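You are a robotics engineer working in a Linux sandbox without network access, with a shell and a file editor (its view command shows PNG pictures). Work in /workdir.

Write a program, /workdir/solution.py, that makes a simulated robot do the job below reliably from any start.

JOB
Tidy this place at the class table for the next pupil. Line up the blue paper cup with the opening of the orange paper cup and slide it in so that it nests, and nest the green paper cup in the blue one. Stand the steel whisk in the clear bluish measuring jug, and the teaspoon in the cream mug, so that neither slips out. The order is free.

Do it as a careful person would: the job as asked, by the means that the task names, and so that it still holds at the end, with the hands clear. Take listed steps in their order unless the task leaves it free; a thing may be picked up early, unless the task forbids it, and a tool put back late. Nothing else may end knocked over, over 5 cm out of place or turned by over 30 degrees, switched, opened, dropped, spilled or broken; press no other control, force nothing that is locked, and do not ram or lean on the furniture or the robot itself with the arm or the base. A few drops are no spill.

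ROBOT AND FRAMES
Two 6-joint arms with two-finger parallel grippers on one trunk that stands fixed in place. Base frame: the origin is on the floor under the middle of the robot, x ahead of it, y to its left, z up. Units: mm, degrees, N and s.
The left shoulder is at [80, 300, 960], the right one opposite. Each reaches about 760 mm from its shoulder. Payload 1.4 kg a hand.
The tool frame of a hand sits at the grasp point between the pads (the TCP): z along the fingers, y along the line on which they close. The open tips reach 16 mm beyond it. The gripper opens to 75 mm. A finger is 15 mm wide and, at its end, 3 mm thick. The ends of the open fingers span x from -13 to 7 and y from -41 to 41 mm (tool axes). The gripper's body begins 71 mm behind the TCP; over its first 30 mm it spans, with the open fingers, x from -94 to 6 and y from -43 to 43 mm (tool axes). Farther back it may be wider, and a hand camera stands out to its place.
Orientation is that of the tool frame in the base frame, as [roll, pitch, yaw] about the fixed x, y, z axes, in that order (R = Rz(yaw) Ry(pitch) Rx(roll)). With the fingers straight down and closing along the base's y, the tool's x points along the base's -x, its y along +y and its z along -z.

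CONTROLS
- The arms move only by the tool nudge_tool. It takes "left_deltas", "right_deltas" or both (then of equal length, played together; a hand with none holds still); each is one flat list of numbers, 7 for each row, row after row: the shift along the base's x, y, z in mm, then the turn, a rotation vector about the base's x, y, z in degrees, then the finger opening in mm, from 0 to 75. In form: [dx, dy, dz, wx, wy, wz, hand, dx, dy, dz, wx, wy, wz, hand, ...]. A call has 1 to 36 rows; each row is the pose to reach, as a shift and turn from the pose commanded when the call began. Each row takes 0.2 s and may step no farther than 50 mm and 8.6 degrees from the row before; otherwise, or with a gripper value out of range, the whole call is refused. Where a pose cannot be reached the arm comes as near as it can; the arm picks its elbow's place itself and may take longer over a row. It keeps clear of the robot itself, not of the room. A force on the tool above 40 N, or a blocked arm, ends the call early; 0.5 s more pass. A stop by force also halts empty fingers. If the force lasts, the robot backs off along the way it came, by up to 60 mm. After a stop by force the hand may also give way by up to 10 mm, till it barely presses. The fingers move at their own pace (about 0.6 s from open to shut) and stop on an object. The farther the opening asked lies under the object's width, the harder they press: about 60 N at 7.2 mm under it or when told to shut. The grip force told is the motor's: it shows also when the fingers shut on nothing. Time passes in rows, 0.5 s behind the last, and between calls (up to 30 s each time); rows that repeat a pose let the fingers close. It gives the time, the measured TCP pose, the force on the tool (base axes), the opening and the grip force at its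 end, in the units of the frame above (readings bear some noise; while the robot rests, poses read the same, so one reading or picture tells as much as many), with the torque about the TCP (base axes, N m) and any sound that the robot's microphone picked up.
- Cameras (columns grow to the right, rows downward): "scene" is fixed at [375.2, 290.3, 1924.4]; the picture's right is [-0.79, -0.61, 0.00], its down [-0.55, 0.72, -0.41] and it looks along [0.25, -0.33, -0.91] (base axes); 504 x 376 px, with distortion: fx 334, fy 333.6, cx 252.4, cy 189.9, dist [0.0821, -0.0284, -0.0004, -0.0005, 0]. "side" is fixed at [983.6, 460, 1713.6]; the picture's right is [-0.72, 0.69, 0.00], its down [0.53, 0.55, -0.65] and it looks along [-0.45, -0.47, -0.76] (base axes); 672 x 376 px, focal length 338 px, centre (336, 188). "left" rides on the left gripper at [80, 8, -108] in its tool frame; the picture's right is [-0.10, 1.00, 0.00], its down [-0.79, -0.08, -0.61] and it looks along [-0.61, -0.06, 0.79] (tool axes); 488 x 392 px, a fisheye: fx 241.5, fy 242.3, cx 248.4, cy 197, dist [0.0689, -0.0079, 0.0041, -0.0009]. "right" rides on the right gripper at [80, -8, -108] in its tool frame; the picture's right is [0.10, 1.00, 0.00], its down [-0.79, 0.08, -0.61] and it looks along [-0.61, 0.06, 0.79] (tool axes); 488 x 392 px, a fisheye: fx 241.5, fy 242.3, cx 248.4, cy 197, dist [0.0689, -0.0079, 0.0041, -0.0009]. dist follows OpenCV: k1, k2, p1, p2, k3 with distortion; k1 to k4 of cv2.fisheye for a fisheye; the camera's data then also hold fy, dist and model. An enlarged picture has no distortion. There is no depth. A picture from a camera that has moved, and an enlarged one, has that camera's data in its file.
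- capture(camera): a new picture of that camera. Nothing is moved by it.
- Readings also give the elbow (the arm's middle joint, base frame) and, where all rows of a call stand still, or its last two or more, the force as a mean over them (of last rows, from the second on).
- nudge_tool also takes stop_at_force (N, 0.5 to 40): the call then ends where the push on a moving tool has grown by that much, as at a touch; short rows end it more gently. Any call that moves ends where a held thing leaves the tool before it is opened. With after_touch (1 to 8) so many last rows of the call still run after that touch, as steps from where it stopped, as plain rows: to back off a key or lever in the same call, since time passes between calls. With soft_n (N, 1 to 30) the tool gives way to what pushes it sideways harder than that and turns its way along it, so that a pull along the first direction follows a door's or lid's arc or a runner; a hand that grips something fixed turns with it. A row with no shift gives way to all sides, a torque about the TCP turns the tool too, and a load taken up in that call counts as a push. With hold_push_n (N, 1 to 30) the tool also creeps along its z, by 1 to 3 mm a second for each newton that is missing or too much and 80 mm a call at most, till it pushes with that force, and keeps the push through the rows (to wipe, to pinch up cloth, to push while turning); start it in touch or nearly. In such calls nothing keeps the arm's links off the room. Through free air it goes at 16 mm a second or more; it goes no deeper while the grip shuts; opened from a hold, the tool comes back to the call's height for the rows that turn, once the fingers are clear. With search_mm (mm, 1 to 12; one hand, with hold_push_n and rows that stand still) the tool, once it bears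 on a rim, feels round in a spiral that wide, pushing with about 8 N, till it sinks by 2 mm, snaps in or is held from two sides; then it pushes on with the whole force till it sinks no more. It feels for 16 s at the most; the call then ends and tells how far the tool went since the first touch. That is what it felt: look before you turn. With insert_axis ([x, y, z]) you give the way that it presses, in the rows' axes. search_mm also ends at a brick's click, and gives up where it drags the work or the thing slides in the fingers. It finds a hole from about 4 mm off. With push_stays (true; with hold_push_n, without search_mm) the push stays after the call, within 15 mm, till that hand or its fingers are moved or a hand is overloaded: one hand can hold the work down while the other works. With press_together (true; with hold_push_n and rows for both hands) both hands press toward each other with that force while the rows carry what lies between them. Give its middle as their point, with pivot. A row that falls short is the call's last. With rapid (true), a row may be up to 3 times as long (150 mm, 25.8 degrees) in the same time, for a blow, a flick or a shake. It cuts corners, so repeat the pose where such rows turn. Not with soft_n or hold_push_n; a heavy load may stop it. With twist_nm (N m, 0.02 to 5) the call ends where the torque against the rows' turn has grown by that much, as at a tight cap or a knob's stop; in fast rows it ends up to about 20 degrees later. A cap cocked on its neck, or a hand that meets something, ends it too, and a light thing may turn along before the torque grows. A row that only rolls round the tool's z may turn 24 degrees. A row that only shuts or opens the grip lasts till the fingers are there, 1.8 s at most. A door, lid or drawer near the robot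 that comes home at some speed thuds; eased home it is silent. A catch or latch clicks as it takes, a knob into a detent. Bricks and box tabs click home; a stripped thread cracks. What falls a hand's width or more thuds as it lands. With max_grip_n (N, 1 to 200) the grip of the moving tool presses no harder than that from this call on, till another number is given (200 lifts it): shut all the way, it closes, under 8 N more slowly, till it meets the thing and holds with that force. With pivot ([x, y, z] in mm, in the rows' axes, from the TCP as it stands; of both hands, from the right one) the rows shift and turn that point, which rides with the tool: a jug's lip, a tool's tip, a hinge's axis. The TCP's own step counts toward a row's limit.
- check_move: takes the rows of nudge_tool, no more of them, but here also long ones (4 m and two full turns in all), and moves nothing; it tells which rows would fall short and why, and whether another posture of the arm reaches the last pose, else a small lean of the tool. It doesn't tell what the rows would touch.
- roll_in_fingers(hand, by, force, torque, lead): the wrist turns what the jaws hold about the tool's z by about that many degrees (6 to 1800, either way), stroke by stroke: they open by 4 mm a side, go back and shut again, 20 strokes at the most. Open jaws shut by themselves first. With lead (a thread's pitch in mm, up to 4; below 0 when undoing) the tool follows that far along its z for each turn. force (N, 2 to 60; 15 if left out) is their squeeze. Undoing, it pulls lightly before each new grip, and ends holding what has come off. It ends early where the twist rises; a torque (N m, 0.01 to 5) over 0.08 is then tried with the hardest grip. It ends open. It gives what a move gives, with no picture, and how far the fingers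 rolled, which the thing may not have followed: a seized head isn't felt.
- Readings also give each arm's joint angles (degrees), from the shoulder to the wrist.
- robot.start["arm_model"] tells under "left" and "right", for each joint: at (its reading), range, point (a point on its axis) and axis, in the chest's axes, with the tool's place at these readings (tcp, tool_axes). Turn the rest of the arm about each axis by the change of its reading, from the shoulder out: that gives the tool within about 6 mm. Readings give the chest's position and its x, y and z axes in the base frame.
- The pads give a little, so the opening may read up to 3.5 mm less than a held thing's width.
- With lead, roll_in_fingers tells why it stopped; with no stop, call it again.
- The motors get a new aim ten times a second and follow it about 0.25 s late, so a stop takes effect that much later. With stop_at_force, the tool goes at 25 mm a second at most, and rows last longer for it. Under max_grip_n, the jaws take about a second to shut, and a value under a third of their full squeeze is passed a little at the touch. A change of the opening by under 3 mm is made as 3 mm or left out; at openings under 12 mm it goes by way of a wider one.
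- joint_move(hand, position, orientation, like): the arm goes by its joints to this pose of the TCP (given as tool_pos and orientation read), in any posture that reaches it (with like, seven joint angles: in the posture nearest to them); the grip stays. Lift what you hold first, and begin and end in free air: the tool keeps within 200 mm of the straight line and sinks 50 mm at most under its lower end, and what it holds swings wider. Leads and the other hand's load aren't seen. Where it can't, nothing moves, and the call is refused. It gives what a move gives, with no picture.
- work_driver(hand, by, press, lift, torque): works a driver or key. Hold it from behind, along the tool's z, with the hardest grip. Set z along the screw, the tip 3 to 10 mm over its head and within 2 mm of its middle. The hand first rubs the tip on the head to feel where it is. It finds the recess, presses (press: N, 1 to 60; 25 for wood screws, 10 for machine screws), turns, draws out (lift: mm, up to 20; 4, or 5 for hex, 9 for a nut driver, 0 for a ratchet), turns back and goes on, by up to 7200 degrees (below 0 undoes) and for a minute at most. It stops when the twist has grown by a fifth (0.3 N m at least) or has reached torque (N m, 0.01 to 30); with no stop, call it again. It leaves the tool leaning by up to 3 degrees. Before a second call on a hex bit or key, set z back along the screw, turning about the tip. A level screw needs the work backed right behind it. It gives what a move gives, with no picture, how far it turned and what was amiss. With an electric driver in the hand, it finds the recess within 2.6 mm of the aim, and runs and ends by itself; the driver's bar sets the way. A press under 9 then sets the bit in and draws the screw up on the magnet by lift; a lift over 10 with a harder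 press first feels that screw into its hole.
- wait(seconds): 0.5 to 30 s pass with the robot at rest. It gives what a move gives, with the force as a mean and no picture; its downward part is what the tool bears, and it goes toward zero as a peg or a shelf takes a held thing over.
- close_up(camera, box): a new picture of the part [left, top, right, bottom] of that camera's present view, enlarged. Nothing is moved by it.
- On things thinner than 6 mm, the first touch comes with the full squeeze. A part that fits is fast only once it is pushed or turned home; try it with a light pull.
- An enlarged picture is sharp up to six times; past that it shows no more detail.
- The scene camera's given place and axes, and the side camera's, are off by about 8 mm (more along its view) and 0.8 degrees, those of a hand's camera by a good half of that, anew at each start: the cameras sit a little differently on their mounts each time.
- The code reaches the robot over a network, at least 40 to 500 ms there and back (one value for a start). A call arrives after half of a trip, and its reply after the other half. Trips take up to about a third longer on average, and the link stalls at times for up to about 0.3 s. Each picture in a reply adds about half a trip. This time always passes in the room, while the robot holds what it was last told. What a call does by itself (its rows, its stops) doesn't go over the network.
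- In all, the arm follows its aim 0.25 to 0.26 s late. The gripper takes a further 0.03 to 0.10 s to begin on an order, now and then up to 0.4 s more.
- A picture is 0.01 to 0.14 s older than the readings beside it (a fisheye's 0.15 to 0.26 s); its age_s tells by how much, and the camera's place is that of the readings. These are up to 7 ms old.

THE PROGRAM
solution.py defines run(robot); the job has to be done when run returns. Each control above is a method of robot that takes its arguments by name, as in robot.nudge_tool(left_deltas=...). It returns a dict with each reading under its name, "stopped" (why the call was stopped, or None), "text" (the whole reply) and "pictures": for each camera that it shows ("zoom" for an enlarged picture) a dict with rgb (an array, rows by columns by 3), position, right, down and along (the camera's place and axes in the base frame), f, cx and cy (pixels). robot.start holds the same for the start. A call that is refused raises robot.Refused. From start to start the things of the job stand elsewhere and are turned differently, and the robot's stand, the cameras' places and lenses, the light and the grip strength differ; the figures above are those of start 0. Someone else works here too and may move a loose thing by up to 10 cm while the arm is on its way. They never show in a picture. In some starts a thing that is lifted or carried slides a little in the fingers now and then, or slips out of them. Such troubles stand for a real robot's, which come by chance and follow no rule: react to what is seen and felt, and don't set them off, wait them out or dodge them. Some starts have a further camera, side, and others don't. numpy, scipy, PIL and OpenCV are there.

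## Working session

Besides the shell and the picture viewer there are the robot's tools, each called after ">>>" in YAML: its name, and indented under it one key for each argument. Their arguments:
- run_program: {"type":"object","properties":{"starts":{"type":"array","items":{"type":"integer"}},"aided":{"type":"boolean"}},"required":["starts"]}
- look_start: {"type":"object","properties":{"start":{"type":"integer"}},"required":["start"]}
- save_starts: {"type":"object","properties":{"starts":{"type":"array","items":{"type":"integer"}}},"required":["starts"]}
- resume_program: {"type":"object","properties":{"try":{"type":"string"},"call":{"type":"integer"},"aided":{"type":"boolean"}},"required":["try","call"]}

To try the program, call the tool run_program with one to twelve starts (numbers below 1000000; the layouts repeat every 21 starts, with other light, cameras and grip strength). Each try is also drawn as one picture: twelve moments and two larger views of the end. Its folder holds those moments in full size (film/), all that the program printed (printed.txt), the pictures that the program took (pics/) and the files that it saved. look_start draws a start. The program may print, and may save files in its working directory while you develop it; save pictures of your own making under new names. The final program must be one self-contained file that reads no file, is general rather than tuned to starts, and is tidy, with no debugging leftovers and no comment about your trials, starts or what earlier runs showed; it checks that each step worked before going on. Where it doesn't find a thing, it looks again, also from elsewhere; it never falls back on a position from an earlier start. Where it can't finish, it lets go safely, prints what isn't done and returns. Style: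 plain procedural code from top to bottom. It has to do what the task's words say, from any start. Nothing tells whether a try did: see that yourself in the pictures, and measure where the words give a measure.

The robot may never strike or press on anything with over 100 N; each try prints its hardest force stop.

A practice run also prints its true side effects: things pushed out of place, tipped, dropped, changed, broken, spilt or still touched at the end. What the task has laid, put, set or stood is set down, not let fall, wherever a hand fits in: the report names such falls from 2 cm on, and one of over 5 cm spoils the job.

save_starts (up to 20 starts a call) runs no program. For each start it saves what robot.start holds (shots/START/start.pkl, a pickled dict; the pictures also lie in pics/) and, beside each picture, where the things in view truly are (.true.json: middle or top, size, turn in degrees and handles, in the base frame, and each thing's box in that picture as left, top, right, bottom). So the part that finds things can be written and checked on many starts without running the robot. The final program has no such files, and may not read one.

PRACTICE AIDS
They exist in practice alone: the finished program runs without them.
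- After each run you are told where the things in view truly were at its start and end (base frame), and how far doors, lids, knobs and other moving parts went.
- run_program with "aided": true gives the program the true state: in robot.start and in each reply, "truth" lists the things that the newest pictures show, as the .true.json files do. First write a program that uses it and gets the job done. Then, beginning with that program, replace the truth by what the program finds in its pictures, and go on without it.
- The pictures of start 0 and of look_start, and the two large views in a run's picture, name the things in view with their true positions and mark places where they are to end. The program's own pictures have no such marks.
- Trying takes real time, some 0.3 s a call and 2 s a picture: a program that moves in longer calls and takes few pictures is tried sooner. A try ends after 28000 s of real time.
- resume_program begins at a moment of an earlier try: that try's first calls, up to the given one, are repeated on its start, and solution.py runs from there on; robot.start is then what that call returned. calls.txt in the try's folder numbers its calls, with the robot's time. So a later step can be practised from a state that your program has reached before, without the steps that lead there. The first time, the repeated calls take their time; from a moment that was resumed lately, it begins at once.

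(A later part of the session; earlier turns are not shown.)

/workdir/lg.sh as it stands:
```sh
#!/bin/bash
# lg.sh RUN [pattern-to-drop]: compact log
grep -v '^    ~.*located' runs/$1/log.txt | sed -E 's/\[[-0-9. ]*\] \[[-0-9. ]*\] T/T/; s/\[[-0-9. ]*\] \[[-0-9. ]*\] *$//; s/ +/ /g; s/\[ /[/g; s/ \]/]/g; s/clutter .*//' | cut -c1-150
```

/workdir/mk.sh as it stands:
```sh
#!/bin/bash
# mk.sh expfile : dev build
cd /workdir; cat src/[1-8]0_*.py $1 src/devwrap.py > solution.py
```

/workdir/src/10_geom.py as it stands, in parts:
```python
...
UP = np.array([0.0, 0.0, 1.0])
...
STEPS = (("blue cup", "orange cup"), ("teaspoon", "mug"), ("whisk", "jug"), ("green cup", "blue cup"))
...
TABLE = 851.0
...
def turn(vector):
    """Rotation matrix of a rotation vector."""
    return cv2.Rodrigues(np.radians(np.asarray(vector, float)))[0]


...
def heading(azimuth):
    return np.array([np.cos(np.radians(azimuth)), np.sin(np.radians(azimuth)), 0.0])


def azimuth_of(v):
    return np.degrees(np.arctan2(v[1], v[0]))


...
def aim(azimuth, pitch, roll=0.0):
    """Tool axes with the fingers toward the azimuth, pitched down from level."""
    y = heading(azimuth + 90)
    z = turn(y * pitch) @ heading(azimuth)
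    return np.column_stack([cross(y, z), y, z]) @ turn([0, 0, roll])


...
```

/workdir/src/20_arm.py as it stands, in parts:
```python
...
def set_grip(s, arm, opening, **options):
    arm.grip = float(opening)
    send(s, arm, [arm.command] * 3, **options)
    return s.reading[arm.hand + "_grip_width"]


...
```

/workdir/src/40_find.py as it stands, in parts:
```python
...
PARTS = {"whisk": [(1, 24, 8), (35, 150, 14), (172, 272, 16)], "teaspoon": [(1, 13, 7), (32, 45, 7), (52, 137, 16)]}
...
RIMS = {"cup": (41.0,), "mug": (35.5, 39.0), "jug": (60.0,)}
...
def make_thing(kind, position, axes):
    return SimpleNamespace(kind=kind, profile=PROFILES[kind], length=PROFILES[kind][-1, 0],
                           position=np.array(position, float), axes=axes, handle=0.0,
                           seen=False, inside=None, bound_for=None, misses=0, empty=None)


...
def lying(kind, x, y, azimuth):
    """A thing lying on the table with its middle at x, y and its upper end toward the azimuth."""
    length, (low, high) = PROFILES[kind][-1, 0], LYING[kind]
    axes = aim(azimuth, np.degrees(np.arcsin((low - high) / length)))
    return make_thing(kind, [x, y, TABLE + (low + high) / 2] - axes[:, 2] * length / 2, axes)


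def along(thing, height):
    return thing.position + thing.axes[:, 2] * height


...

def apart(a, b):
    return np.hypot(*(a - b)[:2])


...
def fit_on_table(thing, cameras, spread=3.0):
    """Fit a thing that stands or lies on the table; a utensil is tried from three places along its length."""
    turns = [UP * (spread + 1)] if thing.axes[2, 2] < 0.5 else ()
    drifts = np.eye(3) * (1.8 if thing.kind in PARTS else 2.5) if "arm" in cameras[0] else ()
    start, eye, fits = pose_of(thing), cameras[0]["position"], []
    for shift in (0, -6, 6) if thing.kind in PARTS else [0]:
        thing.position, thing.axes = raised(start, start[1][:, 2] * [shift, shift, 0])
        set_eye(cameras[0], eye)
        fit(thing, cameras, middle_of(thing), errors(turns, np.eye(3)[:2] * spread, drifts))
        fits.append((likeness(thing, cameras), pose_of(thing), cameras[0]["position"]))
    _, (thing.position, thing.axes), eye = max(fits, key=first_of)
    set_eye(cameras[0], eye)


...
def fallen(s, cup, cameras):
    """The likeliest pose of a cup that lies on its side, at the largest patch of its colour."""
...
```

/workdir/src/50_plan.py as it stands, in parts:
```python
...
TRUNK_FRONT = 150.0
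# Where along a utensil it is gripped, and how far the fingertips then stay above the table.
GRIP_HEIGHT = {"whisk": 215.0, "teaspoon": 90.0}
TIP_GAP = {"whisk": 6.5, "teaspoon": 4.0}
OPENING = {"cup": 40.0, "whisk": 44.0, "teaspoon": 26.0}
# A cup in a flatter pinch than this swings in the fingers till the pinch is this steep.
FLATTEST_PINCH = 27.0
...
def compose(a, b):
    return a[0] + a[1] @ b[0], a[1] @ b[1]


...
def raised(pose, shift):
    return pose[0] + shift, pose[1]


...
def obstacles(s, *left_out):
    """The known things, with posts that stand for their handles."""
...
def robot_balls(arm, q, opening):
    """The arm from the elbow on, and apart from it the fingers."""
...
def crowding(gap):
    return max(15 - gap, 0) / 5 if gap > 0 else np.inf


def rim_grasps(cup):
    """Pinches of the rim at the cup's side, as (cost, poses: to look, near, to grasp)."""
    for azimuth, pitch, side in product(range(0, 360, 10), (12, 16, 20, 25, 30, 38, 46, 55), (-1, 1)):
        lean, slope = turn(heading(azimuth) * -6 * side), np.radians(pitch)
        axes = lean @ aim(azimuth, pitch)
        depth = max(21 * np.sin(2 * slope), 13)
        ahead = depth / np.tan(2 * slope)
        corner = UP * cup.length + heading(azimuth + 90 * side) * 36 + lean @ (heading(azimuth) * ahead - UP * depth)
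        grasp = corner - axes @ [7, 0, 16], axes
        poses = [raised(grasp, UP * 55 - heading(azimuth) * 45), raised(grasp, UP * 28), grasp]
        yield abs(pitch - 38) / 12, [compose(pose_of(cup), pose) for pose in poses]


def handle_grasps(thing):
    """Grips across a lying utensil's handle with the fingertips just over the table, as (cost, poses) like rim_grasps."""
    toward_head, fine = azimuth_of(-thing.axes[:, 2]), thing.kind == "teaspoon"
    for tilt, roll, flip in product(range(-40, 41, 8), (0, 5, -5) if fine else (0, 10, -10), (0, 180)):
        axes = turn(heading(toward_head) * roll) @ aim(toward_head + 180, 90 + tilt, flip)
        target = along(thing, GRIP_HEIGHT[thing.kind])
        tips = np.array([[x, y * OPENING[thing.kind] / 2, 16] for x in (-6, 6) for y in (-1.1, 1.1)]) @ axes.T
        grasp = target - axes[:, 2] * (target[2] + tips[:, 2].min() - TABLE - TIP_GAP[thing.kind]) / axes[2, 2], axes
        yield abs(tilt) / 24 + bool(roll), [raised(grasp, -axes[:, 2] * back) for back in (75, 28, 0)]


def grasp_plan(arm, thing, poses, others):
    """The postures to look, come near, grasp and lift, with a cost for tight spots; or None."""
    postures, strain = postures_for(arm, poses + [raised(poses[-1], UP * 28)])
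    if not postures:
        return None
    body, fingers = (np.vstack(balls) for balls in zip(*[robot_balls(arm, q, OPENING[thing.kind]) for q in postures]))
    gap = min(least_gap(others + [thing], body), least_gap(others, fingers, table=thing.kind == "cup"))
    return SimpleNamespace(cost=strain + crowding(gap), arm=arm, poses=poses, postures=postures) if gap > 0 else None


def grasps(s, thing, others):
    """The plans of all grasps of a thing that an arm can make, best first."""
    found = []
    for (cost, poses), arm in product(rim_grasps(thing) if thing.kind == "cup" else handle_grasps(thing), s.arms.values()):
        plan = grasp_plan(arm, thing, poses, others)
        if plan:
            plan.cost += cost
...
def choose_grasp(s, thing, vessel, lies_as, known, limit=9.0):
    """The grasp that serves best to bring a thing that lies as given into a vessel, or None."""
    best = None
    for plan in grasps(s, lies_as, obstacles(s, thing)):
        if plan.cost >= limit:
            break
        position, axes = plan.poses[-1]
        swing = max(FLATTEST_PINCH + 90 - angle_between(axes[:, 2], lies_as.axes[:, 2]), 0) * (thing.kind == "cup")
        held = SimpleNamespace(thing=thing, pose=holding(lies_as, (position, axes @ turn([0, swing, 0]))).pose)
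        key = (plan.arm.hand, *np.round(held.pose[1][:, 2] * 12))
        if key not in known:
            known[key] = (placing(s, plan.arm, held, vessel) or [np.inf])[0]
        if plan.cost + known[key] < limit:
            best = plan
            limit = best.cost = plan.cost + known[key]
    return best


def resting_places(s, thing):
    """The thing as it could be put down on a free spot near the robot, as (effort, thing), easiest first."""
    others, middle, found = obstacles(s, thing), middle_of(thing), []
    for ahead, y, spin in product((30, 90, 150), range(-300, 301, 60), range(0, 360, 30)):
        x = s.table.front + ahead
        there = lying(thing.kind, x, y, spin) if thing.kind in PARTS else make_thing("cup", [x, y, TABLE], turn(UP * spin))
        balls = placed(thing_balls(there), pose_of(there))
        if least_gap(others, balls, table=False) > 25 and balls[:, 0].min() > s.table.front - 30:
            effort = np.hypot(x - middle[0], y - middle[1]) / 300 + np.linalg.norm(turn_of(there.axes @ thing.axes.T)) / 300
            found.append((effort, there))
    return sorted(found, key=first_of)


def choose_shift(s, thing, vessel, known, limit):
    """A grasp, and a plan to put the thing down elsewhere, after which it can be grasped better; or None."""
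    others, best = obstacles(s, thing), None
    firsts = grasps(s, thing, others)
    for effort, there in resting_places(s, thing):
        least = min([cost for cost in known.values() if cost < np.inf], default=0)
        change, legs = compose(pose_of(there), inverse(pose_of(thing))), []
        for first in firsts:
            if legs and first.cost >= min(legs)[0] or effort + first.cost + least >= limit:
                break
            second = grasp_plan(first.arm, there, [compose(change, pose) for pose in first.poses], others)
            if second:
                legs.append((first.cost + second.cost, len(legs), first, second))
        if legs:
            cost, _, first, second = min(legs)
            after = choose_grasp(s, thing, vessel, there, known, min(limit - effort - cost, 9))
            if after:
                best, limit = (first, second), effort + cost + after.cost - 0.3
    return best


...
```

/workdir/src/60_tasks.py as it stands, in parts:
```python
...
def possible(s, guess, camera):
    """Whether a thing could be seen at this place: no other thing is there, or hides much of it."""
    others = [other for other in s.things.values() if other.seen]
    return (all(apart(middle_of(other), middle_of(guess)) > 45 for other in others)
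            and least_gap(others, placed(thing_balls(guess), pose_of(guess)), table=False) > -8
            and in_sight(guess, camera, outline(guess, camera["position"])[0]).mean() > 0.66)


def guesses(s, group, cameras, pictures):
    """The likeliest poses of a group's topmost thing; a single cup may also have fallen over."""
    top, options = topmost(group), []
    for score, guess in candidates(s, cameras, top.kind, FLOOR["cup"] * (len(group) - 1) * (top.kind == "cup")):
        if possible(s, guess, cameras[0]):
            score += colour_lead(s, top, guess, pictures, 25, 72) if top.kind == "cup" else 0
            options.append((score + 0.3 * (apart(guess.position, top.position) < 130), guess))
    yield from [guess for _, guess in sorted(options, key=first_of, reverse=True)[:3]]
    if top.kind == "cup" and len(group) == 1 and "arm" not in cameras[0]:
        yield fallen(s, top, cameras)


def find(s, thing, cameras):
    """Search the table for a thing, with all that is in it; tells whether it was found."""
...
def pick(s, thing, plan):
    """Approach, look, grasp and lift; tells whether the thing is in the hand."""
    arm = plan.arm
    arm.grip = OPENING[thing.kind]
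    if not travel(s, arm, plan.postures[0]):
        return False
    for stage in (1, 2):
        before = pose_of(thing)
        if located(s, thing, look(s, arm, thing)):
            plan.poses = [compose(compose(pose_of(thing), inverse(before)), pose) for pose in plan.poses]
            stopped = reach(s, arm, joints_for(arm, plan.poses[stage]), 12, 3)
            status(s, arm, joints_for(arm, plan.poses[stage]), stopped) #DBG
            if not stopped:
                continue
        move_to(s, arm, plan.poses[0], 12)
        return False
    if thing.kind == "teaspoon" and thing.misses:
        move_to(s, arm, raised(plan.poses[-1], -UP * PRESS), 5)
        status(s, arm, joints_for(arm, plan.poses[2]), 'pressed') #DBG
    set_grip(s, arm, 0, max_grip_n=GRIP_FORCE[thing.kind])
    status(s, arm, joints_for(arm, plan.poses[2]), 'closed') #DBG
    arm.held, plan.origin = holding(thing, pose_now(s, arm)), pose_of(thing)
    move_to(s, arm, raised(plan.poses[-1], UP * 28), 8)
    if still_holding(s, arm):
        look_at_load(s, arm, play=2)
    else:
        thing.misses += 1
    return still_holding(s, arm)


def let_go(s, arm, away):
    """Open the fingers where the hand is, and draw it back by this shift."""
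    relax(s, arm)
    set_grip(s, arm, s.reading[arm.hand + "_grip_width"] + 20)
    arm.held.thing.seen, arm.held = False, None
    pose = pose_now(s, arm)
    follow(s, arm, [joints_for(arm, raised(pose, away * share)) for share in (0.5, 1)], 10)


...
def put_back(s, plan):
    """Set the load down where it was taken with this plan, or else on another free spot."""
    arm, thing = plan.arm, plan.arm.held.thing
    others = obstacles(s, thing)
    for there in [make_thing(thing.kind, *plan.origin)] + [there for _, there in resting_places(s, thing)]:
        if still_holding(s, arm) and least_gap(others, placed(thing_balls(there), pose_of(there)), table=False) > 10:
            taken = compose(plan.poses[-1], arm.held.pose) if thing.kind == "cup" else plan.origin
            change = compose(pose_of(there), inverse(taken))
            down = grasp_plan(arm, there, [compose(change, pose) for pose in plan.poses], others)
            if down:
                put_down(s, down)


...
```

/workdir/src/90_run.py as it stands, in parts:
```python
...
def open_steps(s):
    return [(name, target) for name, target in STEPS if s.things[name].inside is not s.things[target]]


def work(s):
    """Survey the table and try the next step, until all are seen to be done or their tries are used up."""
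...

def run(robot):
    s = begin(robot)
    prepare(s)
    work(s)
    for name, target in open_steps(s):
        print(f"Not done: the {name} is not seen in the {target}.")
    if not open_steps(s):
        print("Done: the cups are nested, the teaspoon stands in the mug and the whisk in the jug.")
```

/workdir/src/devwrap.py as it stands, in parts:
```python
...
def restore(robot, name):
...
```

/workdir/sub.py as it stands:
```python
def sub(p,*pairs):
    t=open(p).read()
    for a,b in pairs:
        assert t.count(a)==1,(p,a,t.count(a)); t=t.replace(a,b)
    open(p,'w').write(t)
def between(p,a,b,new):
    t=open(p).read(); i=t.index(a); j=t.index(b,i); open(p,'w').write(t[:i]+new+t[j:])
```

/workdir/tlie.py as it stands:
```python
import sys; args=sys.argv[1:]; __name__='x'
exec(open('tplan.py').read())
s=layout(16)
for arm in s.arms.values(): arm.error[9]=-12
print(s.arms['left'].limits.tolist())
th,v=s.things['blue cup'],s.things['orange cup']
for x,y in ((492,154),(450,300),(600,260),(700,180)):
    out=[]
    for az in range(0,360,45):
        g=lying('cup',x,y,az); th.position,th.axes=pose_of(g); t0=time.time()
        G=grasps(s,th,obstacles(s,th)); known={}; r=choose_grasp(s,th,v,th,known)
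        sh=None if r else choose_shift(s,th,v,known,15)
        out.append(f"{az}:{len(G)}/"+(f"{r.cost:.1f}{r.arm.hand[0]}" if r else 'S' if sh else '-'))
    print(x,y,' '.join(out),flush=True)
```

View /workdir/v/a.jpg

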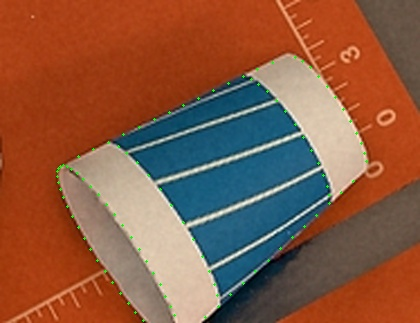

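```bash
cd /workdir; export OMP_NUM_THREADS=1; cp -r src src_bak5; python - <<'E'
from sub import *
sub('src/50_plan.py',
('''# Where along a utensil it is gripped, and how far the fingertips then stay above the table.
GRIP_HEIGHT = {"whisk": 215.0, "teaspoon": 90.0}
TIP_GAP = {"whisk": 6.5, "teaspoon": 4.0}
OPENING = {"cup": 40.0, "whisk": 44.0, "teaspoon": 26.0}
''','''# A grip across a lying thing: where along it, how far the fingertips stay above the table, and how wide they open.
ACROSS = {"whisk": (215.0, 6.5, 44.0), "teaspoon": (90.0, 4.0, 26.0), "cup": (16.0, 16.0, 75.0)}
RIM_OPENING = 40.0
'''),
('''as (cost, poses: to look, near, to grasp)."""''','''as (cost, opening, poses: to look, near, to grasp)."""'''),
('''        yield abs(pitch - 38) / 12, [compose''','''        yield abs(pitch - 38) / 12, RIM_OPENING, [compose'''),
('''def handle_grasps(thing):
    """Grips across a lying utensil's handle with the fingertips just over the table, as (cost, poses) like rim_grasps."""
    toward_head, fine = azimuth_of(-thing.axes[:, 2]), thing.kind == "teaspoon"
    for tilt, roll, flip in product(range(-40, 41, 8), (0, 5, -5) if fine else (0, 10, -10), (0, 180)):
        axes = turn(heading(toward_head) * roll) @ aim(toward_head + 180, 90 + tilt, flip)
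        target = along(thing, GRIP_HEIGHT[thing.kind])
        tips = np.array([[x, y * OPENING[thing.kind] / 2, 16] for x in (-6, 6) for y in (-1.1, 1.1)]) @ axes.T
        grasp = target - axes[:, 2] * (target[2] + tips[:, 2].min() - TABLE - TIP_GAP[thing.kind]) / axes[2, 2], axes
        yield abs(tilt) / 24 + bool(roll), [raised(grasp, -axes[:, 2] * back) for back in (75, 28, 0)]


def grasp_plan(arm, thing, poses, others):''','''def cross_grasps(thing):
    """Grips across a lying thing with the fingertips just over the table, given like those of rim_grasps."""
    (height, tip_gap, opening), toward = ACROSS[thing.kind], azimuth_of(thing.axes[:, 2])
    target, lean = along(thing, height), 5 if thing.kind == "teaspoon" else 10
    for tilt, roll, flip in product(range(-40, 41, 8), (0, -lean, lean), (0, 180)):
        axes = turn(heading(toward) * roll) @ aim(toward, 90 + tilt, flip)
        tips = np.array([[x, y * opening / 2, 16] for x in (-6, 6) for y in (-1.1, 1.1)]) @ axes.T
        grasp = target - axes[:, 2] * (target[2] + tips[:, 2].min() - TABLE - tip_gap) / axes[2, 2], axes
        yield abs(tilt) / 24 + bool(roll), opening, [raised(grasp, -axes[:, 2] * back) for back in (75, 28, 0)]


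def grasp_plan(arm, thing, opening, poses, others):'''),
('''robot_balls(arm, q, OPENING[thing.kind]) for q in postures]))''','''robot_balls(arm, q, opening) for q in postures]))'''),
('''    return SimpleNamespace(cost=strain + crowding(gap), arm=arm, poses=poses, postures=postures) if gap > 0 else None


def grasps(s, thing, others):
    """The plans of all grasps of a thing that an arm can make, best first."""
    found = []
    for (cost, poses), arm in product(rim_grasps(thing) if thing.kind == "cup" else handle_grasps(thing), s.arms.values()):
        plan = grasp_plan(arm, thing, poses, others)
''','''    plan = SimpleNamespace(cost=strain + crowding(gap), arm=arm, opening=opening, poses=poses, postures=postures)
    return plan if gap > 0 else None


def grasps(s, thing, others, by_rim):
    """The plans of all grasps of a thing that an arm can make, best first."""
    found = []
    for (cost, opening, poses), arm in product(rim_grasps(thing) if by_rim else cross_grasps(thing), s.arms.values()):
        plan = grasp_plan(arm, thing, opening, poses, others)
'''),
('''grasps(s, lies_as, obstacles(s, thing)):''','''grasps(s, lies_as, obstacles(s, thing), by_rim=thing.kind == "cup"):'''),
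('''        there = lying(thing.kind, x, y, spin) if thing.kind in PARTS else make_thing("cup", [x, y, TABLE], turn(UP * spin))
''','''        there = make_thing("cup", [x, y, TABLE], turn(UP * spin)) if stands(thing) else lying(thing.kind, x, y, spin)
'''),
('''    firsts = grasps(s, thing, others)
''','''    firsts = grasps(s, thing, others, by_rim=stands(thing))
'''),
('''grasp_plan(first.arm, there, [compose''','''grasp_plan(first.arm, there, first.opening, [compose'''),
)
sub('src/40_find.py',
('''def apart(a, b):''','''def stands(thing):
    """Whether the thing is a vessel with its opening up."""
    return thing.kind in RIMS and thing.axes[2, 2] > 0.5


def apart(a, b):'''),
('''    turns = [UP * (spread + 1)] if thing.axes[2, 2] < 0.5 else ()
''','''    turns = () if stands(thing) else [UP * (spread + 1)]
'''))
sub('src/60_tasks.py',
('''    arm.grip = OPENING[thing.kind]
''','''    arm.grip = plan.opening
'''),
('''set_grip(s, arm, s.reading[arm.hand + "_grip_width"] + 20)''','''set_grip(s, arm, min(s.reading[arm.hand + "_grip_width"] + 20, 75))'''),
('''grasp_plan(arm, there, [compose(change''','''grasp_plan(arm, there, plan.opening, [compose(change'''),
('''        yield fallen(s, top, cameras)
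''','''        yield from [guess for guess in [fallen(s, top, cameras)] if possible(s, guess, cameras[0])]
'''))
sub('tlie.py',("obstacles(s,th)); known","obstacles(s,th),True); known"))
E
grep -n "OPENING\|GRIP_HEIGHT\|TIP_GAP\|handle_grasps" src/[1-9]0_*.py; time python tlie.py
```

```text
src/50_plan.py:16:RIM_OPENING = 40.0
src/50_plan.py:124:        yield abs(pitch - 38) / 12, RIM_OPENING, [compose(pose_of(cup), pose) for pose in poses]
[[-148.0, 173.0], [-88.0, 118.0], [21.77, 175.0], [-88.0, 88.0], [2.0, 178.0], [-118.0, 118.0]]
492 154 0:0/S 45:29/0.7l 90:97/0.0l 135:55/0.0l 180:76/0.0l 225:125/0.0l 270:104/0.0l 315:0/S
450 300 0:0/S 45:14/1.9l 90:84/0.0l 135:77/0.0l 180:38/2.0r 225:102/0.0l 270:127/0.0l 315:28/1.9l
600 260 0:0/S 45:0/S 90:51/0.0l 135:55/0.0l 180:16/0.0l 225:58/0.0l 270:0/- 315:0/S
700 180 0:0/- 45:0/- 90:0/- 135:19/0.0l 180:7/2.6l 225:0/- 270:0/- 315:0/-
real	0m24.291s
user	0m24.232s
sys	0m0.044s
```

```bash
cd /workdir; sed -n '1,3p;30,36p' runs/025_start16/calls.txt | cut -c1-100; wc -l runs/025_start16/calls.txt; python - <<'E'
src=open('/workdir/src/90_run.py').read()
head=src[:src.index('def run(robot):')]
open('/workdir/src/exp10.py','w').write(head+'''def run(robot):
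    s = restore(robot, '/workdir/runs/025_start16/state3.pkl')
    globals()['STEPS'] = STEPS[:1]
    work(s)
    print(open_steps(s))
''')
E
./mk.sh src/exp10.py
```

```text
1 3.8 s nudge_tool
2 7.7 s nudge_tool
3 8.1 s close_up
30 48.1 s nudge_tool
31 49.5 s wait
32 49.9 s capture
33 55.2 s nudge_tool
34 59.1 s nudge_tool
35 60.4 s wait
36 60.9 s capture
132 runs/025_start16/calls.txt
```

>>> resume_program:
  try: "runs/025_start16"
  call: 84
  aided: true

```text
start 16: the program ran to its end; ended at 860 s after 373 calls; force stops 0; side effects: cup b tipped; cup was pushed out of place; picture: runs/026_start16/film.png
truly, at the start (base frame, mm): paper cup middle [385.0, 175.0, 901.0], turned 32.0 degrees; paper cup middle [602.0, 99.0, 902.0], turned 176.0 degrees; paper cup middle [690.0, 380.0, 902.0], turned -34.0 degrees; whisk middle [471.0, -265.0, 877.0], turned 72.0 degrees; measuring jug middle [654.0, -353.0, 924.0], turned -56.0 degrees; teaspoon middle [551.0, -35.0, 858.0], turned 171.0 degrees; mug middle [710.0, -29.0, 899.0], turned -40.0 degrees; baking mat middle [655.0, -155.0, 851.0], its own corners [[405.0, 185.0, 851.0], [405.0, -495.0, 851.0], [905.0, -495.0, 851.0], [905.0, 185.0, 851.0]], 100% lying open; lidded tub middle [660.0, 540.0, 884.0], turned -164.0 degrees; lidded tub lid middle [660.0, 540.0, 916.0], turned -164.0 degrees; baking mat middle [650.0, 553.0, 851.0], its own corners [[400.0, 898.0, 851.0], [400.0, 208.0, 851.0], [900.0, 208.0, 851.0], [900.0, 898.0, 851.0]], 100% lying open
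truly, at the end (base frame, mm): paper cup middle [475.0, 165.0, 885.0], turned 147.0 degrees; paper cup middle [438.0, -114.0, 902.0], turned 124.0 degrees; paper cup middle [690.0, 380.0, 902.0], turned -34.0 degrees; whisk middle [471.0, -265.0, 877.0], turned 72.0 degrees; measuring jug middle [654.0, -353.0, 924.0], turned -56.0 degrees; teaspoon middle [551.0, -35.0, 858.0], turned 171.0 degrees; mug middle [710.0, -29.0, 899.0], turned -40.0 degrees
[('blue cup', 'orange cup')]
```

```bash
cd /workdir; ./lg.sh 026_start16 | head -75 | cut -c1-125
```

```text
SURVEY c13 unseen [] 
PLAN cup None ('0.3 left', array([408.8, 150.2, 883.7]))
 [1] c17 located cup mv [0.2 -0.3 0.] 0.2d L1.25 T[5 0 -1] z884 t83/82 D [0.8 -0. 0.9]
 c18 t200 err [2.1 -1.4 0.3] 7.8 F [-2.4 -0.5 -0.1] w 75.1 0.1 
 [2] c21 located cup mv [-0.1 0.1 0.] 0.2d L1.15 T[5 0 -1] z884 t83/82 D [-0.1 -1.6 0.6]
 c23 t207 err [2.4 -1.1 0.1] 7.7 F [-5.6 1.4 0.4] w 75.1 0.1 
 c24 t209 err [1.9 -1.5 -0.9] 7.5 F [-5.2 1.4 0.4] w 57.7 7.5 closed
 [3] c28 held cup mv [2.5 1. -4.8] 10.6d L0.96 T[2 -3 4] z912 t88/93 D [-0.3 -1.1 0.6]
 c31 t224 err [4.5 -0.7 -1.8] 8.1 F [-2. -1. 2.3] w 54.8 9.8 down
ROUND ('blue cup', 'orange cup') 11 c 35
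SURVEY c47 unseen [] 
PLAN cup 0.0 left None
 [4] c51 located cup mv [0. -0.1 0.] 0.4d L1.35 T[5 0 -1] z884 t83/82 D [1.2 1.8 -1.9]
 c54 t274 err [5. -2.2 -3.5] 8.2 F [-2.5 0.4 1.] w 38.9 0.1 
 [5] c57 located cup mv [-0.1 0. 0.] 0.0d L1.30 T[5 0 -1] z884 t83/82 D [1.1 1. -2.4]
 c60 t283 err [5.4 -1.2 -3.2] 8.1 F [-1.4 -0.8 0.] w 38.9 0.0 
 c61 t286 err [4.3 -1.9 1.3] 7.5 F [-1.9 -0.6 3.6] w 7.5 27.8 closed
 [6] c65 held cup mv [2.6 -3.9 2.2] 2.0d L1.31 T[5 0 -2] z912 t84/83 D [1.5 0.4 -2.3]
 [7] c72 held cup mv [10.2 -2.7 -1.3] 6.6d L1.23 T[4 1 -1] z1018 t13/14 D [4.4 0.6 0.1]
 [8] c72 located cup mv [0.6 -1.3 0.] 0.0d L1.01 T[5 3 1] z902 t0/0 D [3.2 -0.2 -0.7]
 way 0.2
 c77 t318 err [14.3 -9.8 30.8] 14.0 F [1. -0.4 3.9] w 6.7 23.7 
 [9] c80 held cup mv [3.6 -0.1 1.9] 2.1d L0.88 T[4 1 1] z982 t15/15 D [4.2 -0.9 -0.2]
 [10] c80 located cup mv [3.6 5. 0.] 0.0d L0.31 T[15 -4 6] z907 t29/0 D [3.5 -3.6 -2.1]
SURVEY c95 unseen [] 
 [11] c102 held cup mv [10.3 -6.7 -1.1] 10.4d L1.13 T[6 3 -2] z1014 t17/18 D [2.3 -0.2 0.3]
 [12] c102 located cup mv [-0.3 -1.4 0.] 0.0d L1.28 T[5 3 1] z902 t0/0 D [2. -0.5 -0.8]
 way 0.5
 c105 t365 err [12.6 -6.1 27.5] 12.6 F [4. -1.5 5.6] w 6.1 18.8 
 [13] c108 held cup mv [-3. 0. 1.3] 5.1d L0.80 T[13 6 6] z983 t15/7 D [1.5 -2.8 -0.5]
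 [14] c108 located cup mv [-2.1 -1.1 0.] 0.0d L0.27 T[26 0 5] z906 t18/0 D [1.9 0.1 -1.9]
 c113 t385 err [6.7 -3.8 3.1] 8.5 F [-2.7 -1. 4.4] w 5.8 14.9 down
ROUND ('blue cup', 'orange cup') 10 c 118
SURVEY c130 unseen ['orange cup'] 
 [15] c134 located cup mv [-0.7 -0.8 0.] 0.0d L0.41 [0.4 0.5 1.3 0.7 1.5 0.5 0.2 -0.1 -0.] T[-89 -40 -16] z885 t84/0 D [0.4 0
 [16] c134 located cup mv [-0.5 0.7 0.] 0.0d L0.38 [0.1 -0.1 1.5 0.9 1.1 0.7 -0.2 -0.3 0.8] T[-32 -120 1] z902 t0/0 D [0.4 -0
 [17] c134 located cup mv [-0.2 -0.2 0.] 0.0d L0.41 [0.1 0.2 0.8 0.9 0.2 0.8 0.5] T[112 -132 -16] z885 t84/0 D [0. 0. 0.1]
 [18] c138 located cup mv [-0.1 -0. 0.] 0.0d L0.35 [0.1 0.3 1.4 0.4 1.4 0.5 0.1 0.1 0.3] T[12 84 1] z902 t0/0 D [-0. 0. 0.3]
 [19] c138 located cup mv [-0. -0.2 0.] 0.0d L0.29 [0.1 0.4 1. 1. -0. 0.3 -0.2 -0.2 0.5] T[-110 -5 1] z902 t0/0 D [0.2 0.4 0.
 [20] c138 located cup mv [1. 1.3 0.] 0.0d L0.44 [0.5 0.2 1.4 0.9 0.7 1. -0.1 0.3 0.2] T[-60 -93 1] z902 t0/0 D [-0.7 -0.9 0.
 [21] c142 located cup mv [-0. 0.7 0.] 0.0d L0.44 [0.2 0.1 0.8 0.6 0.5 1. 0.4 0.6 0.5] T[32 135 -16] z885 t84/0 D [-0. -0.5 -
 [22] c142 located cup mv [-0.6 -0.7 0.] 0.0d L0.50 [0.3 0.3 1.5 1.2 1.1 0.9 -0.1 -0.2 0.8] T[-57 -63 1] z902 t0/0 D [0.5 0.5
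 [23] c142 located cup mv [0.4 -0.5 0.] 0.0d L0.34 [0. 0.2 1.1 0.3 0.6 0.7 0.2 -0.1 0.7] T[71 130 -16] z885 t84/0 D [-0.3 0. 
 [24] c146 located cup mv [0.6 -1.2 0.] 0.0d L0.56 [0.2 0.1 1.2 1. 0.9 1.4 0.3 0.8] T[94 88 1] z902 t0/0 D [-0.3 0.7 0.]
 [25] c146 located cup mv [-0.5 -0.4 0.] 0.0d L0.49 [0.2 0.4 0.6 1.3 1.2 1.1 -0.2 0.1 1.1] T[-106 -59 1] z902 t0/0 D [0.4 0.3
 [26] c152 located cup mv [2.1 -0.8 0.] 0.0d L0.41 [0. -0.1 1. 1.3 0.5 0.6 0.6 0.3 0.4] T[168 335 1] z902 t0/0 D [-1.3 0.4 -0
 [27] c152 located cup mv [1.1 1.1 0.] 0.0d L0.57 [0.3 0.1 1.4 1.2 1.3 0.8 0.8 0.2 0.6] T[-38 255 1] z902 t0/0 D [-0.6 -0.8 -
 [28] c152 located cup mv [0.4 0.6 0.] 0.0d L0.34 [0.3 -0.1 1.4 0.7 0.4 0.6 0.5 0.1 0.1] T[-177 657 1] z902 t0/0 D [-0.3 -0.5
 [29] c156 located cup mv [0.3 2. 0.] 0.0d L0.93 [0.9 0.5 1.4 1.4 0.9 1.2 0.7 0.8] T[84 328 1] z902 t0/0 D [-0.6 -1.4 3.8]
PLAN cup 1.1 right None
 [30] c162 located cup mv [0.1 0.1 0.] 0.0d L1.35 T[5 1 1] z902 t0/0 D [0.6 1.4 0.6]
 c163 t479 err [-0.5 0.4 1.1] 0.3 F [-7.7 -4.7 -2.2] w 40.0 0.0 
 [31] c166 located cup mv [0.1 -0.4 0.] 0.0d L1.36 T[5 1 1] z902 t0/0 D [-1. 2.9 0.6]
 c169 t486 err [0.1 0.7 1.8] 0.2 F [7.1 6. -0.3] w 40.0 0.2 
 c170 t490 err [0.3 0.8 2.5] 0.2 F [-0.9 0.4 -0.2] w 7.5 19.1 closed
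 [32] c174 held cup mv [5.6 3.7 1.3] 2.0d L1.32 T[5 1 0] z926 t1/1 D [-0.4 3.3 0.4]
 [33] c180 held cup mv [2.5 1.8 -1.4] 1.8d L1.24 T[7 3 0] z1016 t1/1 D [0.3 1.7 -0.9]
 [34] c180 located cup mv [-1.6 1.1 0.] 0.0d L0.66 T[10 0 115] z1016 t1/0 D [1.3 1.5 -2.1]
SURVEY c194 unseen ['orange cup'] 
 c198 t545 err [3.5 2.9 3.1] 0.9 F [-0.1 -0.8 3.8] w 6.7 14.4 down
ROUND ('blue cup', 'orange cup') 9 c 202
SURVEY c214 unseen ['orange cup'] 
 [35] c218 located cup mv [-1.2 -0. 0.] 0.0d L0.35 [-0.1 0. 1.1 1.5 0.5 0.2 0.5 0.3] T[10 87 1] z902 t0/0 D [0.8 -0. 3.6]
 [36] c218 located cup mv [-0.8 -2.3 0.] 0.0d L0.39 [0.7 -0.2 1.3 0.7 1.5 0.6 0.1 -0.1 0.2] T[-87 -34 -16] z885 t84/0 D [0.6 
 [37] c218 located cup mv [0.2 1.3 0.] 0.0d L0.49 [-0.5 0.9 -0. 1. 1.4 0.4 1. 0.5 0.4] T[127 -90 1] z902 t0/0 D [-0.2 -0.8 0.
 [38] c222 located cup mv [0.5 -0.2 0.] 0.0d L0.29 [0.2 0.1 -0.1 0.5 1.4 0.7 -0.1] T[93 86 1] z902 t0/0 D [-0.3 0.2 -1.]
 [39] c222 located cup mv [1. -2. 0.] 0.0d L0.50 [-0.2 0.1 1.3 0.5 1.3 1. 0.3 0.5 0.9] T[-99 -153 1] z902 t0/0 D [-0.8 1.3 0.
 [40] c222 located cup mv [-0.8 1.1 0.] 0.0d L0.35 [-0.2 -0.7 1.3 1.2 1. 0.5 -0.1 0.1 0.5] T[-159 -219 1] z902 t0/0 D [0.6 -0
 [41] c226 located cup mv [-0.8 -0.5 0.] 0.0d L0.58 [0.2 0.6 1.4 0.8 1.2 0.4 0.9 0.4 0.2] T[-117 66 -16] z885 t84/0 D [0.5 0.
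 [42] c226 located cup mv [-0.6 0.8 0.] 0.0d L0.44 [0.2 0.1 0.7 0.5 0.6 1. 0.4 0.6 0.6] T[31 137 -16] z885 t84/0 D [0.3 -0.8 
 [43] c226 located cup mv [1.4 -0.1 0.] 0.0d L0.46 [-0.6 -0.2 0.7 0.7 1.3 0.5 -0.2 1.1 1.4] T[-146 242 1] z902 t0/0 D [-1.1 -
 [44] c230 located cup mv [1. -1.2 0.] 0.0d L0.59 [0.3 0.1 1.2 1. 0.9 1.3 0.3 0.8] T[-45 145 -16] z885 t84/0 D [-0.9 0.6 -0.3
 [45] c230 located cup mv [0. -2.1 0.] 0.0d L0.27 [0.1 0.2 1.2 0.5 1.3 0.3 0. -0.2 0.1] T[-70 145 1] z902 t0/0 D [-0. 1.4 -0.
 [46] c230 located cup mv [-0.1 -0.2 0.] 0.0d L0.41 [0.2 0.1 0.7 1.3 1.1 1.1 -0.2 0.1 0.8] T[-32 213 1] z902 t0/0 D [0.1 0.3 
 [47] c236 located cup mv [-0.5 1.4 0.] 0.0d L0.41 [-0. 0.3 1.2 1.5 0.8 0.3 0.] T[-187 107 1] z902 t0/0 D [0.4 -1. 0.4]
```

```bash
cd /workdir; export OMP_NUM_THREADS=1; cat > cmd.py <<'E'
from elooks import *
C=pickle.load(open(f'runs/{sys.argv[1]}/calls.pkl','rb'))
for i in range(int(sys.argv[2]),int(sys.argv[3])):
    n,kw,r=C[i]
    if n=='nudge_tool': print(i,[ (k,len(v)//7,np.round(v[-7:],1)) if k.endswith('deltas') else (k,v) for k,v in kw.items()],r['stopped'],'|',[l for l in r['text'].split('\n') if ':' not in l[:26]][:4])
E
python cmd.py 025_start16 27 34; python - <<'E'
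import pickle
C=pickle.load(open('/workdir/runs/025_start16/calls.pkl','rb'))
print(C[29][2]['text'][:1500]); print([k for k in C[29][2]])
E
```

```text
28 [('left_deltas', 6, array([ 71.4, -18.1,  61.5,   1.3,   1. ,  -0.4,   0. ]))] None | ["left joints allow a turn about the tool's z of: [140.0, -100.0]"]
29 [('left_deltas', 10, array([ -0.4,  -0.5, -29.1,   0.2,  40.6,   3.2,   0. ]))] None | ['left hand out of reach, approached as far as the arm can: row 9 (row 9: joint 4 at its end (1 is at the shoulder); short by 4.0 mm and 4.0 degrees)', "left joints allow a turn about the tool's z of: [10.0, -90.0]"]
30 [('left_deltas', 3, array([ 0.,  0.,  0.,  0.,  0.,  0., 30.]))] None | ["left hand out of reach, approached as far as the arm can: row 1 (row 1: the arm can't take that pose from this posture; short by 0.0 mm and 4.0 degrees)", "left joints allow a turn about the tool's z of: [150.0, -90.0]"]
31 [('left_deltas', 11, array([ 10. ,  -1.7, 325.7, -26.8, -64.1,   1. ,  30. ]))] None | ["left joints allow a turn about the tool's z of: [140.0, -90.0]"]
32 [('left_deltas', 18, array([-269. ,  436.9, -198.5,    0.8,   46.5,   59.6,   30. ]))] None | ["left joints allow a turn about the tool's z of: [120.0, -120.0]"]
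time_s: 148.3
left_tool_pos: [465.1, 107.4, 1024.5]
left_orientation: [177.0, 19.5, 179.6]
left_ft_force: [-6.1, 2.5, -4.7]
left_wrist_torque: [-0.12, -0.32, -0.06]
left_grip_width: 6.7
left_gripper_force: 14.2
left_joint angles: [27.2, 39.9, 0.0, 39.5, 84.4, 101.4, 25.7]
left_elbow: [228.0, 212.9, 1162.1]
left hand out of reach, approached as far as the arm can: row 9 (row 9: joint 4 at its end (1 is at the shoulder); short by 4.0 mm and 4.0 degrees)
right_tool_pos: [192.4, -551.9, 1146.2]
right_orientation: [-179.9, 38.8, 117.5]
right_ft_force: [0.9, -0.1, 1.4]
right_wrist_torque: [0.04, 0.0, -0.01]
right_grip_width: 75.1
right_gripper_force: 0.0
right_joint angles: [-62.1, -12.9, 0.0, 82.0, 72.2, 90.3, 0.3]
right_elbow: [41.9, -264.9, 1217.0]
left joints allow a turn about the tool's z of: [10.0, -90.0]
chest position: [0.0, -0.1, 960.0]
chest axes: [[1.0, 0.0, 0.0], [0.0, 1.0, 0.0], [0.0, 0.0, 1.0]]
['stopped', 'text', 'time_s', 'left_tool_pos', 'left_orientation', 'left_ft_force', 'left_wrist_torque', 'left_grip_width', 'left_gripper_force', 'left_joint angles', 'left_elbow', 'left hand out of reach, approached as far as the arm can', 'right_tool_pos', 'right_orientation', 'right_ft_force', 'right_wrist_torque', 'right_grip_width', 'right_gripper_force', 'right_joint angles', 'right_elbow', "left joints allow a turn about the tool's z of", 'chest position', 'chest axes', 'truth', 'pictures']
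```

```bash
cd /workdir; export OMP_NUM_THREADS=1; cat > short.py <<'E'
import pickle,glob,os,sys
for d in sorted(glob.glob('runs/0*')):
    if int(d[5:8])<int(sys.argv[1]) or not os.path.exists(d+'/calls.pkl'): continue
    try: C=pickle.load(open(d+'/calls.pkl','rb'))
    except Exception: continue
    out=[]
    for i,(n,kw,r) in enumerate(C):
        if n=='joint_move': out.append((i,'JM'))
        if r.get('stopped'): out.append((i,r['stopped'][:50]))
        for l in r['text'].split('\n') if 'text' in r else []:
            if 'reach' in l or 'short' in l: out.append((i,l[l.find('(')+1:][:110]))
    if out: print(d[5:],len(C),len(out),out[:3])
E
python short.py 2
```

```text
010_start0 146 1 [(82, 'stopped in row 6 (right hand): the held thing left')]
012_start0 166 2 [(26, 'stopped in row 10 (left hand): the held thing left'), (54, 'stopped in row 3 (left hand): the held thing left ')]
013_start5 168 1 [(25, 'stopped in row 1 (right hand): the held thing left')]
014_start0 197 1 [(67, 'stopped in row 10 (left hand): the held thing left')]
017_start1 408 1 [(161, 'stopped in row 7 (right hand): the held thing left')]
020_start12 449 5 [(186, 'stopped in row 4 (left hand): the held thing left '), (210, 'stopped in row 4 (left hand): the held thing left '), (236, 'stopped in row 3 (left hand): the held thing left ')]
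021_start12 369 1 [(125, 'stopped in row 7 (left hand): the held thing left ')]
021_start40 520 1 [(383, 'stopped in row 11 (left hand): the held thing left')]
025_start16 81 2 [(29, 'row 9: joint 4 at its end (1 is at the shoulder); short by 4.0 mm and 4.0 degrees)'), (30, "row 1: the arm can't take that pose from this posture; short by 0.0 mm and 4.0 degrees)")]
```

```bash
cd /workdir; for r in 020_start12 021_start12 017_start1; do echo == $r; ./lg.sh $r | grep -E 'err|LOST|PLAN' | cut -c1-70 | sed -n '1,200p' | awk '/LOST/{f=1} f' | head -24; done
```

```text
== 020_start12
 LOST load 186 stopped in row 4 (left hand): the held thing left the t
PLAN teaspoon 3.1 left None
 c200 t347 err [0.2 0.5 -2.] 0.3 F [0.9 1.9 1.9] w 25.9 0.1 
 c204 t351 err [0.4 1.3 0.1] 0.3 F [1.9 1.6 4.2] w 25.9 0.0 
 c205 t353 err [2.4 0.2 0.2] 0.4 F [2.2 1.9 3.3] w 6.3 34.3 closed
 LOST load 210 stopped in row 4 (left hand): the held thing left the t
PLAN teaspoon 4.4 left ('0.0 left', array([426., 320., 871.]))
 c224 t390 err [-0.7 1. -0.3] 0.3 F [0.3 -0.1 2.4] w 26.2 0.0 
 c228 t394 err [0.4 0.9 0.2] 0.1 F [-1. -0.3 1.] w 26.2 0.1 
 c229 t397 err [1.3 0.2 0.1] 0.4 F [0.4 0.9 2.6] w 6.3 47.5 closed
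 c236 t407 err [0.2 0.7 11.2] 0.1 F [0.4 -0.7 2.3] w 0.0 41.6 down
PLAN whisk None ('0.0 right', array([426. , -311.3, 873.5]))
 c253 t435 err [-0.2 0.4 -0.2] 0.2 F [1.4 -0.2 1.5] w 44.1 0.1 
 c257 t439 err [-0.5 0.7 0.3] 0.2 F [-0.1 -1.3 1.8] w 44.1 0.0 
 c258 t441 err [-0.9 0.1 -1.5] 0.3 F [1.5 -0.2 1.4] w 19.6 43.5 closed
 c265 t451 err [-0.7 0.8 -1.8] 0.5 F [0.4 1.7 3.8] w 19.6 42.8 down
PLAN whisk 0.0 right None
 c283 t478 err [0. 1.7 -0.5] 0.2 F [0.2 0.5 1.] w 44.4 0.1 
 c288 t483 err [0.6 0.6 2.2] 0.1 F [1. -0.1 -1.4] w 44.4 0.0 
 c289 t485 err [0.3 0.7 2.6] 0.1 F [-0.5 0.2 -0.8] w 19.6 42.4 closed
 LOST load 294 stopped in row 5 (right hand): the held thing left the 
PLAN whisk 0.4 right None
 c309 t513 err [0.9 1. -0.9] 0.2 F [-1. 0.5 0.4] w 43.8 0.0 
 c313 t517 err [-0.3 0.2 -1.3] 0.3 F [0.5 0.5 1.2] w 43.8 0.0 
== 021_start12
== 017_start1
 LOST load 161 stopped in row 7 (right hand): the held thing left the 
PLAN teaspoon None ('1.7 right', array([474. , -165.6, 869.1]))
 c178 t263 err [-0. -2.2 -1.9] 0.3 F [-7.1 -2.5 0.4] w 25.9 0.0 
 c182 t266 err [0.4 -0.1 1.9] 0.4 F [-3.6 -2. 0.4] w 25.9 0.0 
 c183 t268 err [3.3 1. 0.1] 1.4 F [-0.7 0.9 4.7] w 25.9 0.2 pressed
 c185 t272 err [4.3 2.1 1.3] 1.7 F [-2. -0.9 0.5] w 6.1 32.4 closed
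 c192 t284 err [2.8 1.6 1.5] 0.5 F [1.5 -0.1 3.1] w 6.1 32.3 down
PLAN teaspoon 1.3 right None
 c213 t316 err [-0.3 -1. -1.5] 0.2 F [4. 0.3 1.] w 25.9 0.0 
 c217 t319 err [0.3 -0.5 0.5] 0.2 F [5.7 1.9 3.9] w 25.9 0.2 
 c218 t320 err [0.7 -1.5 0.] 0.3 F [4.1 2.1 7.4] w 25.9 0.7 pressed
 c220 t324 err [1.2 -2.1 0.6] 0.5 F [-3.6 -2.9 1.1] w 6.4 35.4 closed
 c233 t346 err [-1.2 -0.5 -1.8] 0.4 F [0.4 1.1 1.4] w 6.7 35.7 
PLAN teaspoon None None
PLAN whisk 1.3 right None
PLAN whisk 1.3 right None
 c286 t414 err [0.4 -0.9 0.2] 0.4 F [-1.8 -0.2 2.4] w 43.5 0.1 
PLAN whisk 1.3 right None
 c307 t437 err [0.9 0. 0.4] 0.5 F [0.5 0.6 2.1] w 43.5 0.0 
PLAN whisk 1.3 right None
PLAN whisk 1.3 right None
 c345 t478 err [-0. 0. -0.6] 0.5 F [1.3 0.5 1.] w 43.5 0.1 
PLAN whisk 1.3 right None
PLAN teaspoon None None
```

View /workdir/runs/026_start16/look29_located.jpg

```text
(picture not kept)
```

```bash
cd /workdir; grep -E '~ c(130|194) ' runs/026_start16/log.txt | cut -c1-110
```

```text
    ~ c130 located cup mv [5.8 2.6 0. ] 0.0d L0.63 T[22 -9  1] z902 t0/0
    ~ c130 located cup mv [0. 0. 0.] 0.0d L1.49 T[3 0 1] z902 t0/0
    ~ c130 located jug mv [-0. -0.  0.] 0.0d L1.00 T[7 4 0] z924 t0/0
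    ~ c130 located mug mv [-0.  0.  0.] 0.0d L1.28 T[4 4 0] z899 t0/0
    ~ c130 located whisk mv [ 0.1 -0.1  0. ] 0.1d L0.86 T[6 2 7] z877 t1/94
    ~ c130 located teaspoon mv [ 0.9  0.  -0. ] 0.1d L1.08 T[4 2 0] z858 t3/94
    ~ c130 located cup mv [0.2 1.3 0. ] 0.0d L1.47 T[5 1 1] z902 t0/0
    ~ c130 located cup mv [-0.5  0.9  0. ] 0.0d L0.41 T[-19 398   1] z902 t0/0
    ~ c130 located cup mv [-0.2  1.4  0. ] 0.0d L0.60 T[  51 -126    1] z902 t0/0
    ~ c130 located cup mv [-0.  0.  0.] 0.2d L0.54 T[ -47 -157    0] z885 t84/82
    ~ c194 located cup mv [-0.5 -0.6  0. ] 0.0d L0.54 T[ -34 -288  111] z1012 t1/0
    ~ c194 located cup mv [0. 0. 0.] 0.0d L1.49 T[3 0 1] z902 t0/0
    ~ c194 located jug mv [-0.1 -0.1  0. ] 0.0d L1.10 T[7 5 0] z924 t0/0
    ~ c194 located mug mv [-0.  0.  0.] 0.0d L1.28 T[4 4 0] z899 t0/0
    ~ c194 located whisk mv [-0.8 -1.   0. ] 0.8d L0.99 T[7 3 7] z877 t1/94
    ~ c194 located teaspoon mv [ 0.1  0.  -0. ] 0.1d L1.15 T[4 2 0] z858 t3/94
    ~ c194 located cup mv [-0.3  0.9  0. ] 0.0d L0.39 T[-138 -218  111] z1012 t1/0
    ~ c194 located cup mv [-0.1  1.4  0. ] 0.0d L0.60 T[  51 -126    1] z902 t0/0
    ~ c194 located cup mv [0.  0.1 0. ] 0.2d L0.63 T[121  57  17] z902 t0/82
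```

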